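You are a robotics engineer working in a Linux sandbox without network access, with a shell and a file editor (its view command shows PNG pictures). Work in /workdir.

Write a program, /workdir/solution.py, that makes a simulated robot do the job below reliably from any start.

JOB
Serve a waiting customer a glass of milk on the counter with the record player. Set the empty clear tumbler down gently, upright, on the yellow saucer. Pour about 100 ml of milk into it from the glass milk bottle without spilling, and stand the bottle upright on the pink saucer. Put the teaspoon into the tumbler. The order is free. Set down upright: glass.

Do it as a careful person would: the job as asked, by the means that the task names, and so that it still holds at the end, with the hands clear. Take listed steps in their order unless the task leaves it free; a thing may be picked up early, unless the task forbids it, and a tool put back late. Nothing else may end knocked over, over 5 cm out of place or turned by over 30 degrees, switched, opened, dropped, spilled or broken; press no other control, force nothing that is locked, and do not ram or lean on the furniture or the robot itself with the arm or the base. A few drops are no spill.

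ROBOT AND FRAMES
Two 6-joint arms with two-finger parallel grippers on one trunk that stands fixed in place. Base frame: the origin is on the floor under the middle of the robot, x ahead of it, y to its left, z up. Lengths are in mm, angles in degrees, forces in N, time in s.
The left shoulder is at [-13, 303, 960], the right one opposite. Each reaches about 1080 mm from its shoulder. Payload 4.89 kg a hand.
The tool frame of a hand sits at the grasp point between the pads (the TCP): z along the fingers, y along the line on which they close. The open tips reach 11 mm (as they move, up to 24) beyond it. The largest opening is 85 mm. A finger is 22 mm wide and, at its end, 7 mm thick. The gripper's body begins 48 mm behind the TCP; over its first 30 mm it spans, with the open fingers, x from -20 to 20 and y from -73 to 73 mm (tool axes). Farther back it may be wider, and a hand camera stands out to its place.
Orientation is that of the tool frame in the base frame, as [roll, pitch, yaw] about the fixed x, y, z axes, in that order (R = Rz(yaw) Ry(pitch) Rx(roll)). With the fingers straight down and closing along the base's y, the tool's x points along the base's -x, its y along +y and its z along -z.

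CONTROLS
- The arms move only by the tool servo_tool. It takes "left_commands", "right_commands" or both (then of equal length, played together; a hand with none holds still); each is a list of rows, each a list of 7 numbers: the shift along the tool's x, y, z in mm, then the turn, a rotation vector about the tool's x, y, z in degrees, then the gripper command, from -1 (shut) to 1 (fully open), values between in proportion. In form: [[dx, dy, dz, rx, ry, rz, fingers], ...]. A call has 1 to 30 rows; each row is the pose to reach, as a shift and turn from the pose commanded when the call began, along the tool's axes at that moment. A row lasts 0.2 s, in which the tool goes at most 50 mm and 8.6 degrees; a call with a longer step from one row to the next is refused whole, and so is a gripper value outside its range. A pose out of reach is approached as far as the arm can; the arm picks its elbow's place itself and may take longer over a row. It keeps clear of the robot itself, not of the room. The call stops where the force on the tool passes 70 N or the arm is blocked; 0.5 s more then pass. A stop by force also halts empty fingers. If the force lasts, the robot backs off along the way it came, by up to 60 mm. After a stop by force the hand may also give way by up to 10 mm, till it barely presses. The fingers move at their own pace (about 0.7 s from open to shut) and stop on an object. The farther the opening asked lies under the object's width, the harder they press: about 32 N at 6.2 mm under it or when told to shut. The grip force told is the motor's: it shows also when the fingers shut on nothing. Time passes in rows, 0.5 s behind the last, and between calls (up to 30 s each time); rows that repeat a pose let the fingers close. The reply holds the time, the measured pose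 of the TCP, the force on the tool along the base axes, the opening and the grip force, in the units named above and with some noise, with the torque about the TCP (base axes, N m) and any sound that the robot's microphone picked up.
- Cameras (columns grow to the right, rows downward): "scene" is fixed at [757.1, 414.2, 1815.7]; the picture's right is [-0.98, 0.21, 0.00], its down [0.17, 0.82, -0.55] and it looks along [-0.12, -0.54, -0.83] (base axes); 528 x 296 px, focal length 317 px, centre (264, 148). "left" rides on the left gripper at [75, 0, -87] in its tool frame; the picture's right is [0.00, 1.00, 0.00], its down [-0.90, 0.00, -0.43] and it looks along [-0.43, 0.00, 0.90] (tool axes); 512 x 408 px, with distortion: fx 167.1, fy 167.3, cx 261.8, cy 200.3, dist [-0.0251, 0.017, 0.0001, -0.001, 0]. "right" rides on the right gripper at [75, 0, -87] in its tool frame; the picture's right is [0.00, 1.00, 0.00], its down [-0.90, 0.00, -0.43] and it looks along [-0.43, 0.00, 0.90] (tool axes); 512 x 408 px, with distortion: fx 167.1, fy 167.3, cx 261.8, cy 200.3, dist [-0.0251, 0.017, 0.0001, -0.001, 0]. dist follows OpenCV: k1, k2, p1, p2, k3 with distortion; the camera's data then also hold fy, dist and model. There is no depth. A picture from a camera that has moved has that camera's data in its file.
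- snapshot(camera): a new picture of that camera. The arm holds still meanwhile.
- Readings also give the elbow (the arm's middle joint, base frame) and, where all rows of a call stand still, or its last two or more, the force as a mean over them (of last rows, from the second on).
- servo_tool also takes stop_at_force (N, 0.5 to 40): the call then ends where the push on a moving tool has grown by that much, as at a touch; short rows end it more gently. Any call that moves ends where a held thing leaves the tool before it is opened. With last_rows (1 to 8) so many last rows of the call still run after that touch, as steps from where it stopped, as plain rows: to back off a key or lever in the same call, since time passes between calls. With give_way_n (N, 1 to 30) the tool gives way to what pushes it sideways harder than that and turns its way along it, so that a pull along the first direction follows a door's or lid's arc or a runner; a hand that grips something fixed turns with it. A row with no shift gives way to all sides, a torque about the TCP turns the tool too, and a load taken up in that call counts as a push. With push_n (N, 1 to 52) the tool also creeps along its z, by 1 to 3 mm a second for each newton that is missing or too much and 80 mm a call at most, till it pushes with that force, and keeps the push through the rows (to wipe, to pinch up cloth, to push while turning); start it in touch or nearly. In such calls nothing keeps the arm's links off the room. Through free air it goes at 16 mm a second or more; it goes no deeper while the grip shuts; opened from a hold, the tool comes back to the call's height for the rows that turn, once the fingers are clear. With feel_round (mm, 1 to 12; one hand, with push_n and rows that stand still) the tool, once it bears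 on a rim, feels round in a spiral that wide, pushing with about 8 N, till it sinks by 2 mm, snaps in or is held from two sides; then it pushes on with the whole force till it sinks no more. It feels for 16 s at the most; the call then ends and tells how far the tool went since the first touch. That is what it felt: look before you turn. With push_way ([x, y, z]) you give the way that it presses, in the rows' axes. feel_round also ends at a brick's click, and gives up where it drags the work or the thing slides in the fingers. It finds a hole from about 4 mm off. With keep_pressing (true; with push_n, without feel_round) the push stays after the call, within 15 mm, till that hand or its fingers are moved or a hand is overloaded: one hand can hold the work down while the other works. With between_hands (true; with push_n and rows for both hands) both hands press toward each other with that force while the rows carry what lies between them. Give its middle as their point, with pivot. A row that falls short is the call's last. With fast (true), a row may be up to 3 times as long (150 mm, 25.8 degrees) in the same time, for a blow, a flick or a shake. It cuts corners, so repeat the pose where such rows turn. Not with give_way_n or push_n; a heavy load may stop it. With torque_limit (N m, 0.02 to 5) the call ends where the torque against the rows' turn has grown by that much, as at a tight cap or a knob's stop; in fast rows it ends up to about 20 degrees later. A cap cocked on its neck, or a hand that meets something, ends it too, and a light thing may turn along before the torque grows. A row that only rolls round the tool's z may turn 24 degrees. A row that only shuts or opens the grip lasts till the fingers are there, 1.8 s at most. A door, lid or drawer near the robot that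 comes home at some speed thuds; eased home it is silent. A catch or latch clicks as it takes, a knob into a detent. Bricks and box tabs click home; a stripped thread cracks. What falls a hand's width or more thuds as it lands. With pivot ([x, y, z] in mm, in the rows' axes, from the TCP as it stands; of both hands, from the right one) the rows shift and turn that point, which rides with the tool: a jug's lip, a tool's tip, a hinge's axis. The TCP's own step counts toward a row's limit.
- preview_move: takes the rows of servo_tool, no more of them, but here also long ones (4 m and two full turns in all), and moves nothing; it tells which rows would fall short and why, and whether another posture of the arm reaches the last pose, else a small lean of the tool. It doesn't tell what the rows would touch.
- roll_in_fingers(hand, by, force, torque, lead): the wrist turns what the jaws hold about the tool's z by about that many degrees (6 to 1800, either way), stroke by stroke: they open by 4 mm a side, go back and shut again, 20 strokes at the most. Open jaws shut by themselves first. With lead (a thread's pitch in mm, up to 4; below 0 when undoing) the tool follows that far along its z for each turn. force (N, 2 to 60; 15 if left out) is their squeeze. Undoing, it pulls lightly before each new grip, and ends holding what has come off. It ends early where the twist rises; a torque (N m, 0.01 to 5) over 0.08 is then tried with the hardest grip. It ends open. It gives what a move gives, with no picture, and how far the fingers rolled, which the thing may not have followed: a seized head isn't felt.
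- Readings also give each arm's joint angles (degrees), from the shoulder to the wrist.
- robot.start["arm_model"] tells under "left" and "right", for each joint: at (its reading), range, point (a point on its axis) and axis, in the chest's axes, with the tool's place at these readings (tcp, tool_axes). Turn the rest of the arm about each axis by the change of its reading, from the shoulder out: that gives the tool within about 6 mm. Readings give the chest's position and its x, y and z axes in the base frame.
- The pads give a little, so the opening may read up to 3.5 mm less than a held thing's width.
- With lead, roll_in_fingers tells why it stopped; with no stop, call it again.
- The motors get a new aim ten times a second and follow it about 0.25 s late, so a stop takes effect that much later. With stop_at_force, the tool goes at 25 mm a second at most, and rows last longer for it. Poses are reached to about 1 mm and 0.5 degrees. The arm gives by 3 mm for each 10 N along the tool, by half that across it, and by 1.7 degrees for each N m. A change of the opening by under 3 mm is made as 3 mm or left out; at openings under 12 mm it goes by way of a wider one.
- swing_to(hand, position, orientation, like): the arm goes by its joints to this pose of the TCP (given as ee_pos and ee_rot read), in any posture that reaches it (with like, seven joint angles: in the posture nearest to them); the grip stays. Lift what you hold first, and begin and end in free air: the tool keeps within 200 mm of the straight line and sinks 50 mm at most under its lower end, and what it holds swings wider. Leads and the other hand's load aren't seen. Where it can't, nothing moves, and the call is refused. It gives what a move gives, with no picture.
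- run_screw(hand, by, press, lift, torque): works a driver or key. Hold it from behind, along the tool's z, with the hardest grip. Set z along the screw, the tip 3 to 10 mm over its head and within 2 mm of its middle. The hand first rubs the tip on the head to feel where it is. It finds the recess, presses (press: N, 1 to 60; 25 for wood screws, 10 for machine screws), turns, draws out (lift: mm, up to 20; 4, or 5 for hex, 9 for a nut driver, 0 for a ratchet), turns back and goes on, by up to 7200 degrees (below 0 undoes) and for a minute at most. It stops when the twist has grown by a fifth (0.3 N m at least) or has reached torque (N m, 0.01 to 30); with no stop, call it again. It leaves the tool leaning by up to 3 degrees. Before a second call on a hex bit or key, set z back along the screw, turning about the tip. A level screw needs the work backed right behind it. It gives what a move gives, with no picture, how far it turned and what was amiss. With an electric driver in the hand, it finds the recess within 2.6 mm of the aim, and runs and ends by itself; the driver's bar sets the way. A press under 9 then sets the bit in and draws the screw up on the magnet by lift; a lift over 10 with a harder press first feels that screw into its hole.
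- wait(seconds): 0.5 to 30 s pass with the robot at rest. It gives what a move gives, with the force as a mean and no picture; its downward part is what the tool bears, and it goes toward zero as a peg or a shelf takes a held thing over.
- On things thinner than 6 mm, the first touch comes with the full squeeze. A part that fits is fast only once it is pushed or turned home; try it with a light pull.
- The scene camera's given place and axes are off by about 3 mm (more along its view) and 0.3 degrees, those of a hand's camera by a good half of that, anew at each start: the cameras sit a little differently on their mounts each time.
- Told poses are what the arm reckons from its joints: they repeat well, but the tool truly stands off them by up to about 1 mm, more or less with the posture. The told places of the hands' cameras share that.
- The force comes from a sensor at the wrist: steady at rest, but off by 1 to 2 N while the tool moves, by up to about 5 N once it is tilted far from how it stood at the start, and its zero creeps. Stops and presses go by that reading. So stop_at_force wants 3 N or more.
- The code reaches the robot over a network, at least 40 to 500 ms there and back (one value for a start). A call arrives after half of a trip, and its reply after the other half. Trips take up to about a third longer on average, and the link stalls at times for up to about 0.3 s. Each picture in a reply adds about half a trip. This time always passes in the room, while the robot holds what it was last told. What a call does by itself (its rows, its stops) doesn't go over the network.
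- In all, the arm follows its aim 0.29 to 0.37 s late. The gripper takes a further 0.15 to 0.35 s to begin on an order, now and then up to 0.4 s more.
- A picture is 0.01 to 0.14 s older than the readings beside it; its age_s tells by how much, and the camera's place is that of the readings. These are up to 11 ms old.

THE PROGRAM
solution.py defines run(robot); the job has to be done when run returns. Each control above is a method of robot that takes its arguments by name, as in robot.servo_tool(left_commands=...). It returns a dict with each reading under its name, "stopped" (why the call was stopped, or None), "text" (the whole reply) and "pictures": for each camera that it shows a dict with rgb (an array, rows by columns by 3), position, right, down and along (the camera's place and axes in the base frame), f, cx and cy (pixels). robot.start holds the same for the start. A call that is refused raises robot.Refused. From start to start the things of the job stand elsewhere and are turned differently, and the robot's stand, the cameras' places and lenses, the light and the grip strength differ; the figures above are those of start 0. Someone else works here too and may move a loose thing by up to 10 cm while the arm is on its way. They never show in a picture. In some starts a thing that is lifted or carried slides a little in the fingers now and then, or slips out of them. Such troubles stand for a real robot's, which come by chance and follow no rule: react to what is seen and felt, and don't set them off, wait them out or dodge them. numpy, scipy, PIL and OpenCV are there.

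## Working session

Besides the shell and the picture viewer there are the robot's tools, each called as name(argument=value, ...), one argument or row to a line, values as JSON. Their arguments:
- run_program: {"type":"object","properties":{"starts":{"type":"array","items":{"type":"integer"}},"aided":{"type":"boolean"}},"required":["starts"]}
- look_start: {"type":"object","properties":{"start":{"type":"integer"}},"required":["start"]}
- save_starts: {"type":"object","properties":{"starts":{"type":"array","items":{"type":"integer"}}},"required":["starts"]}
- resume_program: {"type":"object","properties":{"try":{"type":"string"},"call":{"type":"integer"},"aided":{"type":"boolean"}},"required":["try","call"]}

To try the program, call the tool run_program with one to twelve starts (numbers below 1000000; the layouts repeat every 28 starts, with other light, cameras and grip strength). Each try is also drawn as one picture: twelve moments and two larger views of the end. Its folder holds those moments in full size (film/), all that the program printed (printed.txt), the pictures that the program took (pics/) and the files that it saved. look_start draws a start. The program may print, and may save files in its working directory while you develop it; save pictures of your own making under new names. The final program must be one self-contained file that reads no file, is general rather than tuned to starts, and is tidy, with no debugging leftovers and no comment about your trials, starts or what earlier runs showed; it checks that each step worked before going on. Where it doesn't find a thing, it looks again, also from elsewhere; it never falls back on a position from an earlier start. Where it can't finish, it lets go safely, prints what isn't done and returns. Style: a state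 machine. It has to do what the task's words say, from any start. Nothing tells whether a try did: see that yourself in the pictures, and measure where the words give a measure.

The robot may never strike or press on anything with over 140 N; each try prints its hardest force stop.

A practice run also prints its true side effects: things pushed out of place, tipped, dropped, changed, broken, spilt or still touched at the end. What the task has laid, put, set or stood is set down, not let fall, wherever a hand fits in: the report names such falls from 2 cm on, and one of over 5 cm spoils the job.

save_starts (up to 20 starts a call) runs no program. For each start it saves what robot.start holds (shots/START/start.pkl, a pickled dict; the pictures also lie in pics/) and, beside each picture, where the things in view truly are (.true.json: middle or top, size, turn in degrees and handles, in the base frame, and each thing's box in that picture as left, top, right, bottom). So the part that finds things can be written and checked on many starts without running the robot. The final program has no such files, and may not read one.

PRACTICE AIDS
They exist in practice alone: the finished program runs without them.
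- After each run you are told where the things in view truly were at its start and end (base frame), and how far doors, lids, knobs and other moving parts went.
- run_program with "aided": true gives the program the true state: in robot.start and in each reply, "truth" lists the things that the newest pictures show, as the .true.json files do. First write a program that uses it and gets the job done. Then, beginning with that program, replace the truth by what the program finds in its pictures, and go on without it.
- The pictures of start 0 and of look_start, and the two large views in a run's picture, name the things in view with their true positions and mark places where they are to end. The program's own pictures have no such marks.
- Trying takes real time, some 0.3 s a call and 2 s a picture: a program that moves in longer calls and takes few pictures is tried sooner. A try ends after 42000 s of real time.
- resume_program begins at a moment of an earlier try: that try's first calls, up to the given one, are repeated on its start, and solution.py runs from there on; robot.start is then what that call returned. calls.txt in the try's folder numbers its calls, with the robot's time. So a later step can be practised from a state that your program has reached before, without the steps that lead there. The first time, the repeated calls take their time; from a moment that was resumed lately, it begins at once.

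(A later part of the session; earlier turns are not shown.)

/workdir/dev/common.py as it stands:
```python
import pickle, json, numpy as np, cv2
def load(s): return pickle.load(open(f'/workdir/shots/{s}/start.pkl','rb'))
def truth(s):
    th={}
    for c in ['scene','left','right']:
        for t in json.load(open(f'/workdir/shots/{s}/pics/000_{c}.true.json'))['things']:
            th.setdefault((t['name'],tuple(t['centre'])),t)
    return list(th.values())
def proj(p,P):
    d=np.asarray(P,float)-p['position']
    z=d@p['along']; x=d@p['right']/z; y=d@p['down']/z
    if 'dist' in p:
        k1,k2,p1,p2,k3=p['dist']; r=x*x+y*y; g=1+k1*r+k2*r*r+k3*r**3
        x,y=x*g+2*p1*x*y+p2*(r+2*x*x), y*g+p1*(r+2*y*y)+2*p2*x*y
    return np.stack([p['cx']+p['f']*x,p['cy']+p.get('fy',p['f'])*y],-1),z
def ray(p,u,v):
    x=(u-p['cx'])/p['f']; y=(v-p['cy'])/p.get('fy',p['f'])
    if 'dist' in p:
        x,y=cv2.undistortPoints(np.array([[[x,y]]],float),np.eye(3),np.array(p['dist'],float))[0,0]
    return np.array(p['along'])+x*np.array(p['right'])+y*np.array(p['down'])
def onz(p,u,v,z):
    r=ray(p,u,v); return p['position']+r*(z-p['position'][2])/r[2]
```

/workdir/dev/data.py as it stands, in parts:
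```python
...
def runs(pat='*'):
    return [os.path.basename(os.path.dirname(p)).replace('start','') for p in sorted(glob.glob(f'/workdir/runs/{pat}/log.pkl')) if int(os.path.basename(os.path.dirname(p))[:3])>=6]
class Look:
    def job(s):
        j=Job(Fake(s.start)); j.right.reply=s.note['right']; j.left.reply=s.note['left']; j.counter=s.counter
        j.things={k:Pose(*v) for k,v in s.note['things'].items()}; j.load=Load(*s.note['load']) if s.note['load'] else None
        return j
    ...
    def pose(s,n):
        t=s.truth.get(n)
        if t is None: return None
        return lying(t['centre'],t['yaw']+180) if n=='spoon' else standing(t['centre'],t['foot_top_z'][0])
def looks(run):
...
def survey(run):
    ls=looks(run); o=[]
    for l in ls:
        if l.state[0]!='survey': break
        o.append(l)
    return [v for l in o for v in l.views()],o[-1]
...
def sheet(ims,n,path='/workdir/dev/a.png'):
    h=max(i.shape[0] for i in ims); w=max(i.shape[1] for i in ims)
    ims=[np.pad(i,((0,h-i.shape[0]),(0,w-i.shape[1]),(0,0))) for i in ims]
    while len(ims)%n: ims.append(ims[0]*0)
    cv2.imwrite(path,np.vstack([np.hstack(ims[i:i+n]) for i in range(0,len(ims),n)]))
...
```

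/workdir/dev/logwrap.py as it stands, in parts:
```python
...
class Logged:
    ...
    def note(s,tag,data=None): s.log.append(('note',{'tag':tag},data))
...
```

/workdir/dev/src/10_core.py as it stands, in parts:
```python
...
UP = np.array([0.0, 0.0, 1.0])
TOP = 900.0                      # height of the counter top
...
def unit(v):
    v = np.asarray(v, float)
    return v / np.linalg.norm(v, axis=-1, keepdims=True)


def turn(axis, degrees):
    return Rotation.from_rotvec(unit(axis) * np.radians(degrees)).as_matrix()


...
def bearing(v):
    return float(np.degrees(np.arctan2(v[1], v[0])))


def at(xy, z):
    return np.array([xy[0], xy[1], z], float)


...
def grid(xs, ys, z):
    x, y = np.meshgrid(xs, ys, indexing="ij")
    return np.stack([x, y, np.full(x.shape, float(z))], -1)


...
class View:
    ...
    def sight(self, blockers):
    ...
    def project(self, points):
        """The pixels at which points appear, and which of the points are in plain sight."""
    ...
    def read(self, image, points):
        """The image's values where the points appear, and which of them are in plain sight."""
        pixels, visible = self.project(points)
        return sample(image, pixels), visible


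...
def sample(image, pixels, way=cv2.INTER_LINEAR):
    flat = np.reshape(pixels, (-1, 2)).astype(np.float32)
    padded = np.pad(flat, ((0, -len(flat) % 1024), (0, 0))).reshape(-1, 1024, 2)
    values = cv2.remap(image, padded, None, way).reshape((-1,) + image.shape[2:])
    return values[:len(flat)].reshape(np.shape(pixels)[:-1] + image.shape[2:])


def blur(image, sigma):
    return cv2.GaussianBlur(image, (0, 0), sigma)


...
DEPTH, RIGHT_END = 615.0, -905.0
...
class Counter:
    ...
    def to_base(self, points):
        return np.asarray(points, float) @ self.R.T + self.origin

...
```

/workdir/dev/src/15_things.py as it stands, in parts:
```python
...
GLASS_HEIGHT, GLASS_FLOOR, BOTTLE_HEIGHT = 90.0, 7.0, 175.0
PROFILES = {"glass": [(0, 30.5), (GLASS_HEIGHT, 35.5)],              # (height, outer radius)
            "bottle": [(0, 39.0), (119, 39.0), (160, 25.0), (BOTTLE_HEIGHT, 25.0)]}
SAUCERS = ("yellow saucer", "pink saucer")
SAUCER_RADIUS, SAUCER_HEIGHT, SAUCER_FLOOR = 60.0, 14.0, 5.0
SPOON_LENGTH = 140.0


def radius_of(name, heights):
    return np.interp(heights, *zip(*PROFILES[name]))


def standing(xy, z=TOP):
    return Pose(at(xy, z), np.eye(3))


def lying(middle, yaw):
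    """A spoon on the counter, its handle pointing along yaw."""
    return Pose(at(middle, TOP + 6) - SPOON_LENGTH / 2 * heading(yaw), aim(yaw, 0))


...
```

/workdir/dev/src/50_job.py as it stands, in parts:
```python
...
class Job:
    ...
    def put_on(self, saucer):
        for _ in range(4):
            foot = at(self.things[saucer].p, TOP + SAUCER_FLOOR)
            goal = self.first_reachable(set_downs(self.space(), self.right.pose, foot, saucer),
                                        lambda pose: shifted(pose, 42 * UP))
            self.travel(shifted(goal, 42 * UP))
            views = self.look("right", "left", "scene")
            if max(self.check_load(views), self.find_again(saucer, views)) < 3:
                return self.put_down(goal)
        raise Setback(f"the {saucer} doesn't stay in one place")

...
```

View /workdir/dev/a.png

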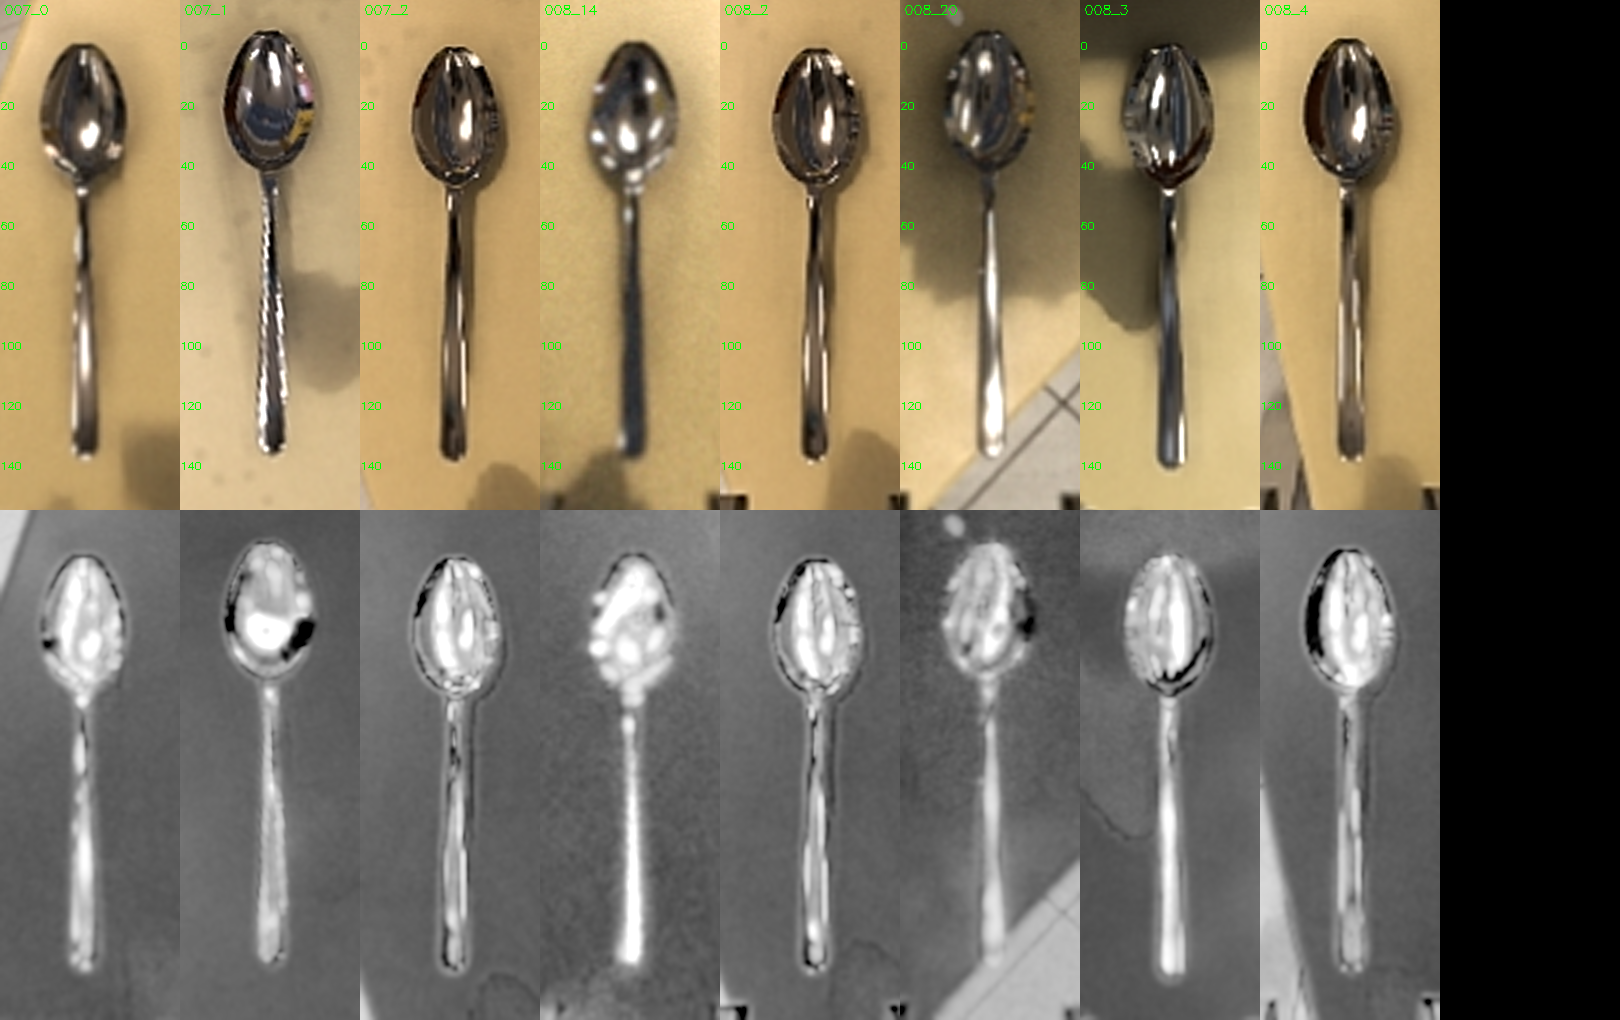

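```bash
cd /workdir/dev; cat > src/20_see.py <<'E'


# ---------------------------------------------------------------- seeing round things

DIRECTIONS = 12
LEAST_SCORES = {"glass": 0.0, "bottle": 0.0, "yellow saucer": 0.0, "pink saucer": 0.0, "spoon": 0.0}


@per_view
def line_maps(view):
    """For each direction across a line, how much each pixel looks like lying on such a line."""
    shade = np.log(view.rgb.mean(2) + 25)
    x, y = np.meshgrid(np.arange(-6, 7), np.arange(-6, 7))
    maps = []
    for angle in np.arange(DIRECTIONS) * np.pi / DIRECTIONS:
        across = (x * np.cos(angle) + y * np.sin(angle)) / 1.1
        bell = np.exp(-across ** 2 / 2 - (y * np.cos(angle) - x * np.sin(angle)) ** 2 / 10)
        ridge = bell * (across ** 2 - (bell * across ** 2).sum() / bell.sum())
        strength = np.hypot(*(cv2.filter2D(shade, -1, kernel / bell.sum())
                              for kernel in (ridge, 0.7 * bell * across)))
        maps.append(strength / (strength + 0.01 + blur(strength, 2.5)))
    clutter = blur(np.mean(maps, 0), 3)
    return np.vstack([line - clutter for line in maps])


@per_view
def blueness(view):
    """Shade hardly changes this. Glass, milk, steel and pink are bluer than the counter."""
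    return np.log(blur(view.rgb, 0.9) + 12) @ np.float32([-0.6, -0.4, 1])


@per_view
def blue_slope(view):
    """The way in which the picture grows bluer, at about unit length on a clear edge."""
    slope = np.dstack(np.gradient(blueness(view))[::-1])
    size = np.linalg.norm(slope, axis=-1)
    return slope / (size + 0.004 + blur(size, 2.5))[..., None]


class Outline:
    """The curves by which a round thing shows in a view, for many poses of it at once."""

    def __init__(self, name, view, feet, axes):
        self.name, self.view, self.feet = name, view, feet[:, None]
        self.axes = np.broadcast_to(axes, feet.shape)[:, None]
        offset = view.eye - self.feet
        self.eye_height = (offset * self.axes).sum(-1)
        level = offset - self.eye_height[..., None] * self.axes
        self.eye_distance = np.linalg.norm(level, axis=-1)
        self.frames = np.concatenate([unit(level), np.cross(self.axes, unit(level)), self.axes], 1)

    def points(self, angles, heights, inset=0.0):
        """Points on the wall; the angles count round the axis from the camera's side."""
        radii = radius_of(self.name, heights) - inset
        own = np.broadcast_arrays(radii * np.cos(angles), radii * np.sin(angles), heights)
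        return self.feet + np.stack(own, -1) @ self.frames

    def grazing(self, heights):
        """The angles at which the wall is seen edge on."""
        slopes = radius_of(self.name, heights + 0.5) - radius_of(self.name, heights - 0.5)
        reach = radius_of(self.name, heights) + slopes * (self.eye_height - heights)
        return np.arccos(np.clip(reach / self.eye_distance, -0.95, 0.95))

    def sides(self, low, high, count):
        heights = np.linspace(low, high, count)
        return [self.points(sign * self.grazing(h), h) for sign, h in ((1, heights), (-1, heights[::-1]))]

    def near_arc(self, height, count, inset=0.0):
        return self.points(self.grazing(height) * np.linspace(-0.9, 0.9, count), height, inset)

    def far_arc(self, height, count, inset=0.0):
        return self.points(np.pi + (np.pi - self.grazing(height)) * np.linspace(-0.9, 0.9, count),
                           height, inset)

    def trace(self, curve):
        """The pixels of a curve, the inward directions across it, and which pixels are in sight."""
        pixels, visible = self.view.project(curve)
        steps = np.gradient(pixels, axis=1)
        return pixels, steps[..., ::-1] * [1, -1] / (np.linalg.norm(steps, axis=-1)[..., None] + 1e-6), visible

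    def lines(self, curve):
        """How well a line in the picture follows the curve."""
        pixels, across, visible = self.trace(curve)
        direction = np.round(np.arctan2(across[..., 1], across[..., 0]) / np.pi * DIRECTIONS) % DIRECTIONS
        pixels[..., 1] += direction * len(self.view.rgb)
        return (sample(line_maps(self.view), pixels) * visible).mean(1)

    def bluer(self, curve):
        """How surely the picture is bluer inside the curve than outside."""
        pixels, across, visible = self.trace(curve)
        return ((sample(blue_slope(self.view), pixels) * across).sum(-1) * visible).mean(1)


def likeness(name, view, feet, axes=UP):
    """How much the view looks like having a round thing at each pose: about 1 if so, 0 if not."""
    shape = Outline(name, view, feet, axes)
    if name in SAUCERS:
        rim = shape.points(np.linspace(-3, 3, 24), SAUCER_HEIGHT)
        return shape.bluer(rim) * (1.8 if name == "pink saucer" else -1.8)
    if name == "glass":
        curves = [*shape.sides(8, 84, 7), shape.near_arc(GLASS_HEIGHT, 11, 1), shape.far_arc(GLASS_HEIGHT, 11, 1),
                  shape.near_arc(0, 7), shape.far_arc(GLASS_FLOOR, 7, 2)]
        return np.array([1.3, 1.3, 1.5, 1.5, 1, 1]) @ [shape.lines(curve) for curve in curves]
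    curves = [*shape.sides(5, 114, 8), *shape.sides(124, 172, 6), shape.far_arc(BOTTLE_HEIGHT, 8),
              shape.near_arc(0, 8)]
    return sum(0.3 * shape.bluer(curve) + 0.6 * shape.lines(curve) for curve in curves)


def climb(score, start, steps, rounds=4):
    """The nearby best of a score that rates many parameter sets at once; also that score."""
    stencil = (np.array(list(np.ndindex((3,) * len(start)))) - 1) * steps
    best = np.array(start, float)
    for scale in 0.5 ** np.arange(rounds):
        for _ in range(4):
            scores = score(best + scale * stencil)
            best = best + scale * stencil[scores.argmax()]
            if scores.argmax() == len(stencil) // 2:
                break
    return best, scores.max()


def best_of(score, candidates, steps, tries=4):
    """Climb from the best few candidates that lie well apart; the best result and its score."""
    scores = np.concatenate([score(part) for part in np.array_split(candidates, len(candidates) // 4000 + 1)])
    results = []
    for _ in range(tries):
        start = candidates[scores.argmax()]
        results.append(climb(score, start, steps))
        scores[(np.abs(candidates - start) <= 4 * np.array(steps)).all(1)] = -np.inf
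    return max(results, key=lambda result: result[1])


def search_area(counter, near, step):
    """Points on the counter top: about a place where a thing was, or wherever things may stand."""
    if near is None:
        return counter.to_base(grid(np.arange(-20, DEPTH, step), np.arange(-720, 230, step), TOP))
    offsets = np.arange(-MOST_SHIFT, MOST_SHIFT + 1, step)
    return at(near, 0) + grid(offsets, offsets, TOP) @ counter.R.T


def foot_heights(name, places, things):
    """How high a thing's foot is at some places: on a saucer or on the counter."""
    heights = np.full(len(places), TOP)
    for saucer in (things[other] for other in SAUCERS if other in things and name not in SAUCERS):
        heights[np.linalg.norm(places - saucer.p[:2], axis=1) < SAUCER_RADIUS + 10] = TOP + SEATS[name]
    return heights


def find_round(name, views, counter, things, near=None):
    """A saucer, the glass or the bottle, standing on the counter: its pose, and how sure that is."""
    def score(places):
        feet = np.column_stack([places, foot_heights(name, places, things)])
        return sum(likeness(name, view, feet) for view in views) / np.sqrt(len(views))

    step = 4.0 if name in SAUCERS else 3.0 if near is None else 2.0
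    places = search_area(counter, near, step).reshape(-1, 3)
    places = places[counter.bare(places, 20), :2]
    for other in {"glass", "bottle"} & set(things) - {name} if name not in SAUCERS else ():
        places = places[np.linalg.norm(places - things[other].p[:2], axis=1) > 60]
    place, sureness = best_of(score, places, [step / 2] * 2)
    return standing(place, foot_heights(name, place[None], things)[0]), sureness


# ---------------------------------------------------------------- seeing the spoon

def spoon_shape(lengthwise, crosswise):
    """Which points, counted from the tip of the bowl, belong to the spoon."""
    bowl = ((lengthwise - 22.5) / 22.5) ** 2 + (crosswise / 14) ** 2 < 1
    handle = (lengthwise > 40) & (lengthwise < SPOON_LENGTH) & (np.abs(crosswise) < 1 + lengthwise / 40)
    return bowl, handle


def spoon_template(yaw, step):
    """Weights that favour a spoon, with its handle along yaw, and bare counter all round it."""
    offsets = np.arange(-42, 43) * 2.0 if step == 2 else np.arange(-84, 85) * 1.0
    points = grid(offsets, offsets, 0) @ turn(UP, yaw)
    weights = 0
    for part in spoon_shape(points[..., 0] + SPOON_LENGTH / 2, points[..., 1]):
        inside = blur(part.astype(np.float32), 1.2 / step)
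        around = np.clip(4 * blur(part.astype(np.float32), 5 / step), 0, 1) * (1 - inside)
        weights = weights + (inside / inside.sum() - around / around.sum())
    return weights.astype(np.float32)


def find_spoon(views, counter, near=None):
    """The spoon lying on the counter: its pose, and how sure that is."""
    step = 2.0
    points = search_area(counter, near, step) + 6 * UP
    bare = counter.bare(points, 3)
    total, count = np.zeros((2,) + bare.shape, np.float32)
    for view in views:
        blue, visible = view.read(blueness(view), points)
        if (visible & bare).sum() > 500:
            levels = np.clip((blue - np.median(blue[visible & bare])) * 200 + 100, 0, 255).astype(np.uint8)
            levels[~(visible & bare)] = 100
            above = levels.astype(np.float32) - cv2.medianBlur(levels, 31)
            weight = (visible & bare) / ((points - view.eye) ** 2).sum(-1)
            total, count = total + weight * np.clip(above / 30, -0.3, 1), count + weight
    steel = (total / (count + 1e-9)).astype(np.float32)
    best = (-np.inf,)
    for yaw in np.arange(0, 360, 3.0):
        fit = cv2.filter2D(steel, -1, spoon_template(yaw, step), borderType=cv2.BORDER_CONSTANT)
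        best = max(best, (fit.max(), fit.argmax(), yaw))
    return lying(points.reshape(-1, 3)[best[1]], counter.yaw + best[2]), best[0]
E
python - <<'E'
p='/workdir/dev/src/15_things.py'; s=open(p).read()
s=s.replace('''SAUCERS = ("yellow saucer", "pink saucer")
SAUCER_RADIUS, SAUCER_HEIGHT, SAUCER_FLOOR = 60.0, 14.0, 5.0
''','''SAUCERS = ("yellow saucer", "pink saucer")
SAUCER_RADIUS, SAUCER_HEIGHT = 60.0, 14.0
PROFILES.update(dict.fromkeys(SAUCERS, [(0, 35.0), (SAUCER_HEIGHT, SAUCER_RADIUS)]))
SEATS = {"glass": 5.0, "bottle": 7.0}    # how high a foot stands in a saucer
MOST_SHIFT = 160.0                       # how far from its last place a thing is looked for
''')
open(p,'w').write(s)
p='/workdir/dev/src/50_job.py'; s=open(p).read()
s=s.replace("TOP + SAUCER_FLOOR","TOP + SEATS[self.load.name]"); open(p,'w').write(s)
E
cat > t_survey.py <<'E'
from data import *
np.set_printoptions(precision=1,suppress=True,linewidth=200)
for run in (sys.argv[1:] or runs()):
    views,l=survey(run); c=l.counter; th={}; o=[run.ljust(7)]; t=time.time()
    for name in (*SAUCERS,'bottle','glass'):
        p,s=find_round(name,views,c,th); th[name]=p; tr=l.pose(name)
        q,s2=find_round(name,views,c,{**th,('glass' if name=='bottle' else 'bottle'):tr},None) if name not in SAUCERS else (0,0)
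        o.append('%s %s %.2f/%.2f'%(name[0],(p.p-tr.p)[:2],s,s2))
    p,s=find_spoon(views,c); tr=l.pose('spoon')
    o.append('s %s %.0f %.2f'%((p.p-tr.p)[:2],(bearing(p.R[:,2])-bearing(tr.R[:,2])+180)%360-180,s))
    print(*o,'%.1fs'%(time.time()-t),sep=' | ',flush=True)
E
export OMP_NUM_THREADS=1 OPENBLAS_NUM_THREADS=1; time python t_survey.py
```

```text
006_0   | y [ 1. -4.] 1.55/0.00 | p [ 0.  -3.5] 1.59/0.00 | b [ 2.1 -3.7] 2.51/0.58 | g [-0.8 -3.2] 2.18/0.85 | s [ 1.2 -2.6] -1 1.01 | 9.5s
007_0   | y [ 1.2 -2.5] 1.55/0.00 | p [-0.2 -3.8] 1.59/0.00 | b [ 2.9 -3.5] 2.49/0.64 | g [-0.8 -3.2] 2.20/0.83 | s [ 1.2 -2.6] -1 1.02 | 9.7s
007_1   | y [-1.2  3.5] 2.10/0.00 | p [-3.8  2.5] 1.65/0.00 | b [3.3 3.4] 2.29/0.69 | g [-0.4  4.4] 2.22/1.18 | s [1.8 4.2] 1 0.80 | 10.0s
007_2   | y [0.8 2. ] 1.71/0.00 | p [ 1.5 -0.5] 1.75/0.00 | b [3.3 1.1] 2.33/0.63 | g [0.9 0.1] 2.52/0.81 | s [ 3.5 -1.2] -3 0.89 | 9.6s
008_14  | y [ 0.  -0.5] 1.58/0.00 | p [0.8 1.2] 1.59/0.00 | b [1.7 0.9] 2.04/0.51 | g [4.4 0.2] 1.60/1.07 | s [7. 0.] 0 0.76 | 9.5s
008_2   | y [1.  2.2] 1.71/0.00 | p [ 1.5 -0.5] 1.75/0.00 | b [3.3 0.9] 2.31/0.61 | g [0.8 0.1] 2.52/0.83 | s [ 3.5 -1.2] -3 0.90 | 9.7s
008_20  | y [-4.8  0.7] 2.12/0.00 | p [1.1 2.8] 1.62/0.00 | b [0.8 0.6] 1.35/0.56 | g [ 0.  -0.4] 1.81/0.78 | s [-0.6 -0.7] 2 0.98 | 9.9s
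008_22  | y [-0.8  1.5] 1.99/0.00 | p [ 1.  -0.5] 1.74/0.00 | b [ 2.6 -1.3] 1.74/0.45 | g [1.9 1.2] 2.13/0.80 | s [7.3 0.6] 3 1.08 | 10.0s
008_3   | y [ 0.2 -0.2] 1.73/0.00 | p [0.5 0.8] 1.67/0.00 | b [-1.4 -1.7] 1.66/0.75 | g [3.4 0. ] 1.98/0.90 | s [ 5.9 -5.9] 4 0.81 | 10.2s
008_4   | y [-0.8 -3. ] 1.61/0.00 | p [-2.  -2.8] 1.79/0.00 | b [ 1.7 -0.9] 2.27/0.51 | g [-1.2 -2.2] 2.61/0.84 | s [-2. -6.] 0 0.86 | 10.7s
008_5   | y [ 1.  -0.5] 1.86/0.00 | p [ 1.  -1.8] 1.65/0.00 | b [ 3.5 -0.9] 2.22/0.64 | g [-0.8  0.9] 2.04/0.71 | s [ 6. -3.] 0 0.90 | 10.2s
008_8   | y [-0.8  2.2] 2.29/0.00 | p [ 0.5 -2. ] 1.78/0.00 | b [ 0.1 -0.1] 0.93/0.57 | g [1.4 3.1] 1.53/0.71 | s [ 3.9 -1.2] -1 0.93 | 10.0s
real	2m0.477s
user	1m58.687s
sys	0m1.747s
```

```bash
cd /workdir/dev; cat > t_near.py <<'E'
from data import *
np.set_printoptions(precision=1,suppress=True,linewidth=200)
def cases(l):
    s=l.state
    if s[0]=='line_up': return [s[1][5:]]
    if s[0]=='put_on': return ['yellow saucer' if l.note['load'][0]=='glass' else 'pink saucer']
    if s[0]=='put_down': return [s[2][6:]]
    if s[0] in('pour','place_spoon'): return ['glass']
    return []
for run in (sys.argv[1:] or runs()):
    for l in looks(run):
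        for name in cases(l):
            j=l.job(); views=l.views(); tr=l.pose(name); t=time.time()
            if l.state[0]!='put_on': views=views[:1]
            near=j.things[name].p
            if name=='spoon': p,s=find_spoon(views,l.counter,near+70*j.things[name].R[:,2]); s2=(bearing(p.R[:,2])-bearing(tr.R[:,2])+180)%360-180
            else:
                p,s=find_round(name,views,l.counter,j.things,near)
                s2=find_round(name,views,l.counter,{**j.things,('glass' if name=='bottle' else 'bottle'):tr},near)[1] if name not in SAUCERS else 0
            R=j.right.pose.R; f=np.cross(R[:,1],UP); f*=np.sign(f@(tr.p-views[0].eye)); d=p.p-tr.p
            print(run.ljust(7),'%3d'%l.i,l.state[0].ljust(11),name.ljust(13),'lat %5.1f far %5.1f  %.2f / %.2f'%(d@R[:,1],d@unit(f),s,s2),'%.1fs'%(time.time()-t),flush=True)
E
export OMP_NUM_THREADS=1 OPENBLAS_NUM_THREADS=1; python t_near.py 007_0 007_1 007_2 008_14 008_2 > o1.txt & python t_near.py 008_20 008_22 008_3 008_4 008_5 008_8 > o2.txt; wait; cat o1.txt o2.txt | sort -k3,4 -s
```

```text
007_0    43 line_up     bottle        lat  -3.4 far   3.2  1.09 / 0.64 0.8s
007_1    47 line_up     bottle        lat   2.5 far  -0.7  0.98 / 0.30 0.6s
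007_2    43 line_up     bottle        lat   3.6 far   2.3  1.27 / 0.59 0.8s
008_14   43 line_up     bottle        lat   1.9 far  -4.4  0.82 / 0.48 0.7s
008_2    43 line_up     bottle        lat   3.6 far   3.1  1.16 / 0.55 0.7s
008_20   43 line_up     bottle        lat   1.3 far  -2.0  0.97 / 0.42 0.6s
008_22   48 line_up     bottle        lat   2.3 far   2.8  1.06 / 0.45 0.7s
008_3    43 line_up     bottle        lat   1.9 far  -2.8  1.11 / 0.33 0.6s
008_4    43 line_up     bottle        lat   2.2 far  -0.2  0.87 / 0.62 0.7s
008_5    43 line_up     bottle        lat   3.2 far   0.8  1.07 / 0.61 0.6s
007_0    21 line_up     glass         lat  -2.4 far  -0.9  1.11 / 0.50 0.6s
007_1    21 line_up     glass         lat   5.1 far  -4.8  1.07 / 0.85 0.5s
007_1    25 line_up     glass         lat   4.7 far  -2.6  1.13 / 0.66 0.6s
007_2    21 line_up     glass         lat  -0.2 far   2.6  1.22 / 0.62 0.6s
008_14   21 line_up     glass         lat   0.6 far   2.1  1.00 / 0.86 0.6s
008_2    21 line_up     glass         lat  -0.1 far   0.6  1.22 / 0.57 0.6s
008_20   21 line_up     glass         lat  -0.7 far  -2.1  0.97 / 0.54 0.5s
008_22   21 line_up     glass         lat   1.3 far   1.9  0.99 / 0.50 0.5s
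008_3    21 line_up     glass         lat   2.4 far   3.2  0.80 / 0.48 0.5s
008_4    21 line_up     glass         lat  -1.1 far  -0.2  1.14 / 0.51 0.6s
008_5    21 line_up     glass         lat   2.6 far   0.7  0.89 / 0.53 0.5s
008_8    21 line_up     glass         lat   1.9 far  -0.6  0.94 / 0.49 0.5s
007_0   154 line_up     spoon         lat  -1.3 far  -1.2  1.33 / -1.00 0.2s
007_1   146 line_up     spoon         lat   0.0 far   4.0  1.24 / 1.00 0.2s
007_2   150 line_up     spoon         lat   2.5 far  -1.3  1.28 / 0.00 0.3s
008_14  144 line_up     spoon         lat   0.8 far  -3.9  1.38 / 0.00 0.2s
008_2   157 line_up     spoon         lat   2.5 far  -1.3  1.31 / 0.00 0.2s
008_20  144 line_up     spoon         lat  -2.6 far   2.8  1.20 / 2.00 0.2s
008_3   152 line_up     spoon         lat  -1.3 far   2.0  1.40 / 1.00 0.3s
008_4   144 line_up     spoon         lat   0.4 far  -2.0  1.29 / 0.00 0.3s
007_0   166 place_spoon glass         lat  55.7 far 123.9  0.37 / 0.43 0.5s
007_0   171 place_spoon glass         lat   3.4 far  15.8  0.54 / 0.52 0.5s
007_0   176 place_spoon glass         lat  -4.9 far   8.8  0.55 / 0.65 0.5s
008_14  154 place_spoon glass         lat 151.8 far  15.9  0.48 / 0.54 0.5s
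008_14  158 place_spoon glass         lat -99.5 far  30.7  0.58 / 0.58 0.5s
008_14  162 place_spoon glass         lat  15.4 far  59.5  0.57 / 0.57 0.5s
008_2   167 place_spoon glass         lat  -0.0 far   2.9  0.57 / 0.47 0.5s
008_2   172 place_spoon glass         lat -105.1 far 105.5  0.69 / 0.69 0.5s
008_2   176 place_spoon glass         lat  -0.7 far   1.2  0.67 / 0.59 0.5s
008_20  154 place_spoon glass         lat   1.5 far -10.3  0.56 / 0.47 0.5s
008_20  158 place_spoon glass         lat  -0.8 far  -8.3  0.52 / 0.45 0.5s
008_20  162 place_spoon glass         lat  -0.4 far  -9.7  0.70 / 0.62 0.5s
008_3   162 place_spoon glass         lat -135.7 far  94.1  0.50 / 0.50 0.5s
008_3   166 place_spoon glass         lat  73.5 far  41.6  0.53 / 0.53 0.5s
008_3   170 place_spoon glass         lat  15.1 far  55.6  0.50 / 0.50 0.5s
007_0    49 pour        glass         lat  -4.2 far   1.0  1.02 / 0.51 0.5s
007_0   116 pour        glass         lat  -3.6 far   0.7  0.71 / 0.41 0.5s
007_0   133 pour        glass         lat  -7.0 far   4.1  0.55 / 0.48 0.5s
007_1    53 pour        glass         lat  -2.4 far   2.0  1.07 / 0.44 0.6s
007_1   108 pour        glass         lat  -3.1 far   1.3  0.66 / 0.43 0.6s
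007_1   125 pour        glass         lat  -3.0 far   1.9  0.66 / 0.42 0.5s
007_2    49 pour        glass         lat   3.1 far  -1.2  1.20 / 0.56 0.5s
007_2   112 pour        glass         lat -36.2 far  -3.8  0.68 / 0.44 0.5s
007_2   129 pour        glass         lat   2.6 far  -0.2  0.67 / 0.44 0.5s
008_14   51 pour        glass         lat  -2.5 far   0.1  0.93 / 0.44 0.5s
008_14  106 pour        glass         lat  -2.1 far   3.0  0.52 / 0.45 0.5s
008_14  125 pour        glass         lat  -3.9 far   2.3  0.51 / 0.42 0.5s
008_2    51 pour        glass         lat   2.4 far  -0.6  1.15 / 0.48 0.5s
008_2   114 pour        glass         lat   2.7 far  -0.1  0.80 / 0.41 0.5s
008_2   133 pour        glass         lat   0.8 far   0.5  0.67 / 0.50 0.5s
008_20   51 pour        glass         lat  -7.0 far   1.3  0.70 / 0.47 0.5s
008_20  106 pour        glass         lat -150.2 far   6.2  0.45 / 0.45 0.5s
008_20  125 pour        glass         lat  -4.7 far   0.6  0.45 / 0.41 0.5s
008_22   56 pour        glass         lat  -2.4 far  -1.3  1.03 / 0.47 0.6s
008_3    51 pour        glass         lat   1.3 far  -5.1  0.98 / 0.59 0.5s
008_3   114 pour        glass         lat -16.0 far -59.2  0.52 / 0.52 0.5s
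008_3   133 pour        glass         lat -30.0 far  45.8  0.55 / 0.51 0.5s
008_4    51 pour        glass         lat  -0.9 far  -0.2  0.99 / 0.58 0.5s
008_4   106 pour        glass         lat  -5.2 far   0.8  0.64 / 0.50 0.5s
008_4   125 pour        glass         lat  -1.8 far   1.5  0.59 / 0.48 0.5s
007_0   146 put_down    bottle        lat  -1.9 far  16.8  0.81 / 0.45 0.6s
007_1   138 put_down    bottle        lat -11.7 far  82.8  0.67 / 0.67 0.6s
007_2   142 put_down    bottle        lat  -3.7 far  31.4  0.66 / 0.50 0.6s
008_14  136 put_down    bottle        lat  -0.3 far  14.2  0.66 / 0.58 0.6s
008_2   149 put_down    bottle        lat   1.0 far   5.8  0.79 / 0.58 0.6s
008_20  136 put_down    bottle        lat  10.7 far  53.4  0.61 / 0.52 0.5s
008_3   144 put_down    bottle        lat   1.5 far  -2.4  0.78 / 0.44 0.6s
008_4   136 put_down    bottle        lat -13.4 far  86.7  0.63 / 0.63 0.6s
007_0    37 put_down    glass         lat  -3.7 far  -0.8  1.01 / 0.71 0.5s
007_1    41 put_down    glass         lat   1.4 far  -2.2  1.22 / 0.53 0.5s
007_2    37 put_down    glass         lat   0.2 far   0.7  1.17 / 0.38 0.5s
008_14   37 put_down    glass         lat  -0.7 far   1.0  0.88 / 0.54 0.5s
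008_2    37 put_down    glass         lat  -0.2 far   0.6  1.13 / 0.47 0.5s
008_20   37 put_down    glass         lat  -1.7 far  -2.2  0.98 / 0.61 0.5s
008_22   42 put_down    glass         lat   1.1 far   1.9  0.93 / 0.43 0.5s
008_3    37 put_down    glass         lat  -0.9 far   6.6  0.87 / 0.54 0.5s
008_4    37 put_down    glass         lat  -1.6 far  -0.9  1.03 / 0.40 0.5s
008_5    37 put_down    glass         lat   0.1 far  -0.6  0.88 / 0.53 0.6s
007_0   136 put_on      pink saucer   lat   1.0 far  -4.4  0.77 / 0.00 0.1s
007_1   128 put_on      pink saucer   lat  -1.8 far   1.8  0.90 / 0.00 0.1s
007_2   132 put_on      pink saucer   lat   0.6 far   1.1  0.85 / 0.00 0.1s
008_14  128 put_on      pink saucer   lat   2.1 far   4.0  0.81 / 0.00 0.1s
008_2   136 put_on      pink saucer   lat   0.9 far   1.5  0.93 / 0.00 0.1s
008_2   141 put_on      pink saucer   lat   0.1 far   2.2  0.95 / 0.00 0.1s
008_20  128 put_on      pink saucer   lat   2.8 far   8.1  0.94 / 0.00 0.1s
008_3   136 put_on      pink saucer   lat   4.7 far  -2.0  0.85 / 0.00 0.1s
008_4   128 put_on      pink saucer   lat  -0.1 far  -2.2  0.85 / 0.00 0.1s
007_0    27 put_on      yellow saucer lat  -1.9 far   0.0  1.36 / 0.00 0.1s
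007_1    31 put_on      yellow saucer lat   2.9 far  -2.8  1.53 / 0.00 0.1s
007_2    27 put_on      yellow saucer lat  -0.1 far  -0.6  1.35 / 0.00 0.1s
008_14   29 put_on      yellow saucer lat   2.1 far   0.1  1.34 / 0.00 0.1s
008_2    29 put_on      yellow saucer lat   0.3 far   1.4  1.35 / 0.00 0.1s
008_20   29 put_on      yellow saucer lat   4.0 far   7.4  1.41 / 0.00 0.1s
008_22   29 put_on      yellow saucer lat  -0.5 far   0.7  1.13 / 0.00 0.1s
008_22   34 put_on      yellow saucer lat  -0.0 far   0.5  1.14 / 0.00 0.1s
008_3    29 put_on      yellow saucer lat   0.1 far  -0.2  1.49 / 0.00 0.1s
008_4    29 put_on      yellow saucer lat  -1.9 far  -2.8  1.43 / 0.00 0.1s
008_5    29 put_on      yellow saucer lat   0.1 far   0.8  1.32 / 0.00 0.1s
```

```bash
cd /workdir/dev; cat > t5.py <<'E'
from data import *
import common
ims=[]; 
for s in range(40):
    st=common.load(s); p=st['pictures']['right']
    R=Rotation.from_euler('xyz',st['right_ee_rot'],degrees=True).as_matrix()
    if s<4: print(st['right_grip_width'],(R.T@(np.array(p['position'])-st['right_ee_pos'])).round(1),(np.array([p['right'],p['down'],p['along']])@R).round(3).tolist(),p['f'],p['cx'],p['cy'])
    g=np.log(p['rgb'].astype(np.float32).mean(2)+8); ims.append(g-np.percentile(g,15))
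a=np.median(ims,0)
out=[cv2.cvtColor(cv2.resize(np.clip((x[200:]+0.4)*130,0,255).astype(np.uint8),None,fx=1.5,fy=1.5,interpolation=cv2.INTER_CUBIC),cv2.COLOR_GRAY2BGR) for x in [a]+ims[:7]]
sheet(out,2)
E
python t5.py
```

```text
85.2 [ 75.1  -0.4 -87.9] [[-0.0, 1.0, 0.0], [-0.903, -0.0, -0.43], [-0.43, -0.0, 0.903]] 167.1 261.8 200.3
85.2 [ 75.2  -0.2 -88. ] [[0.001, 1.0, -0.0], [-0.902, 0.001, -0.431], [-0.431, 0.001, 0.902]] 167.1 261.8 200.3
85.2 [ 75.1  -0.2 -87.9] [[0.001, 1.0, 0.0], [-0.903, 0.001, -0.43], [-0.43, -0.0, 0.903]] 167.1 261.8 200.3
85.1 [ 75.1  -0.3 -87.7] [[-0.001, 1.0, 0.001], [-0.902, -0.001, -0.432], [-0.432, -0.001, 0.902]] 167.1 261.8 200.3
```

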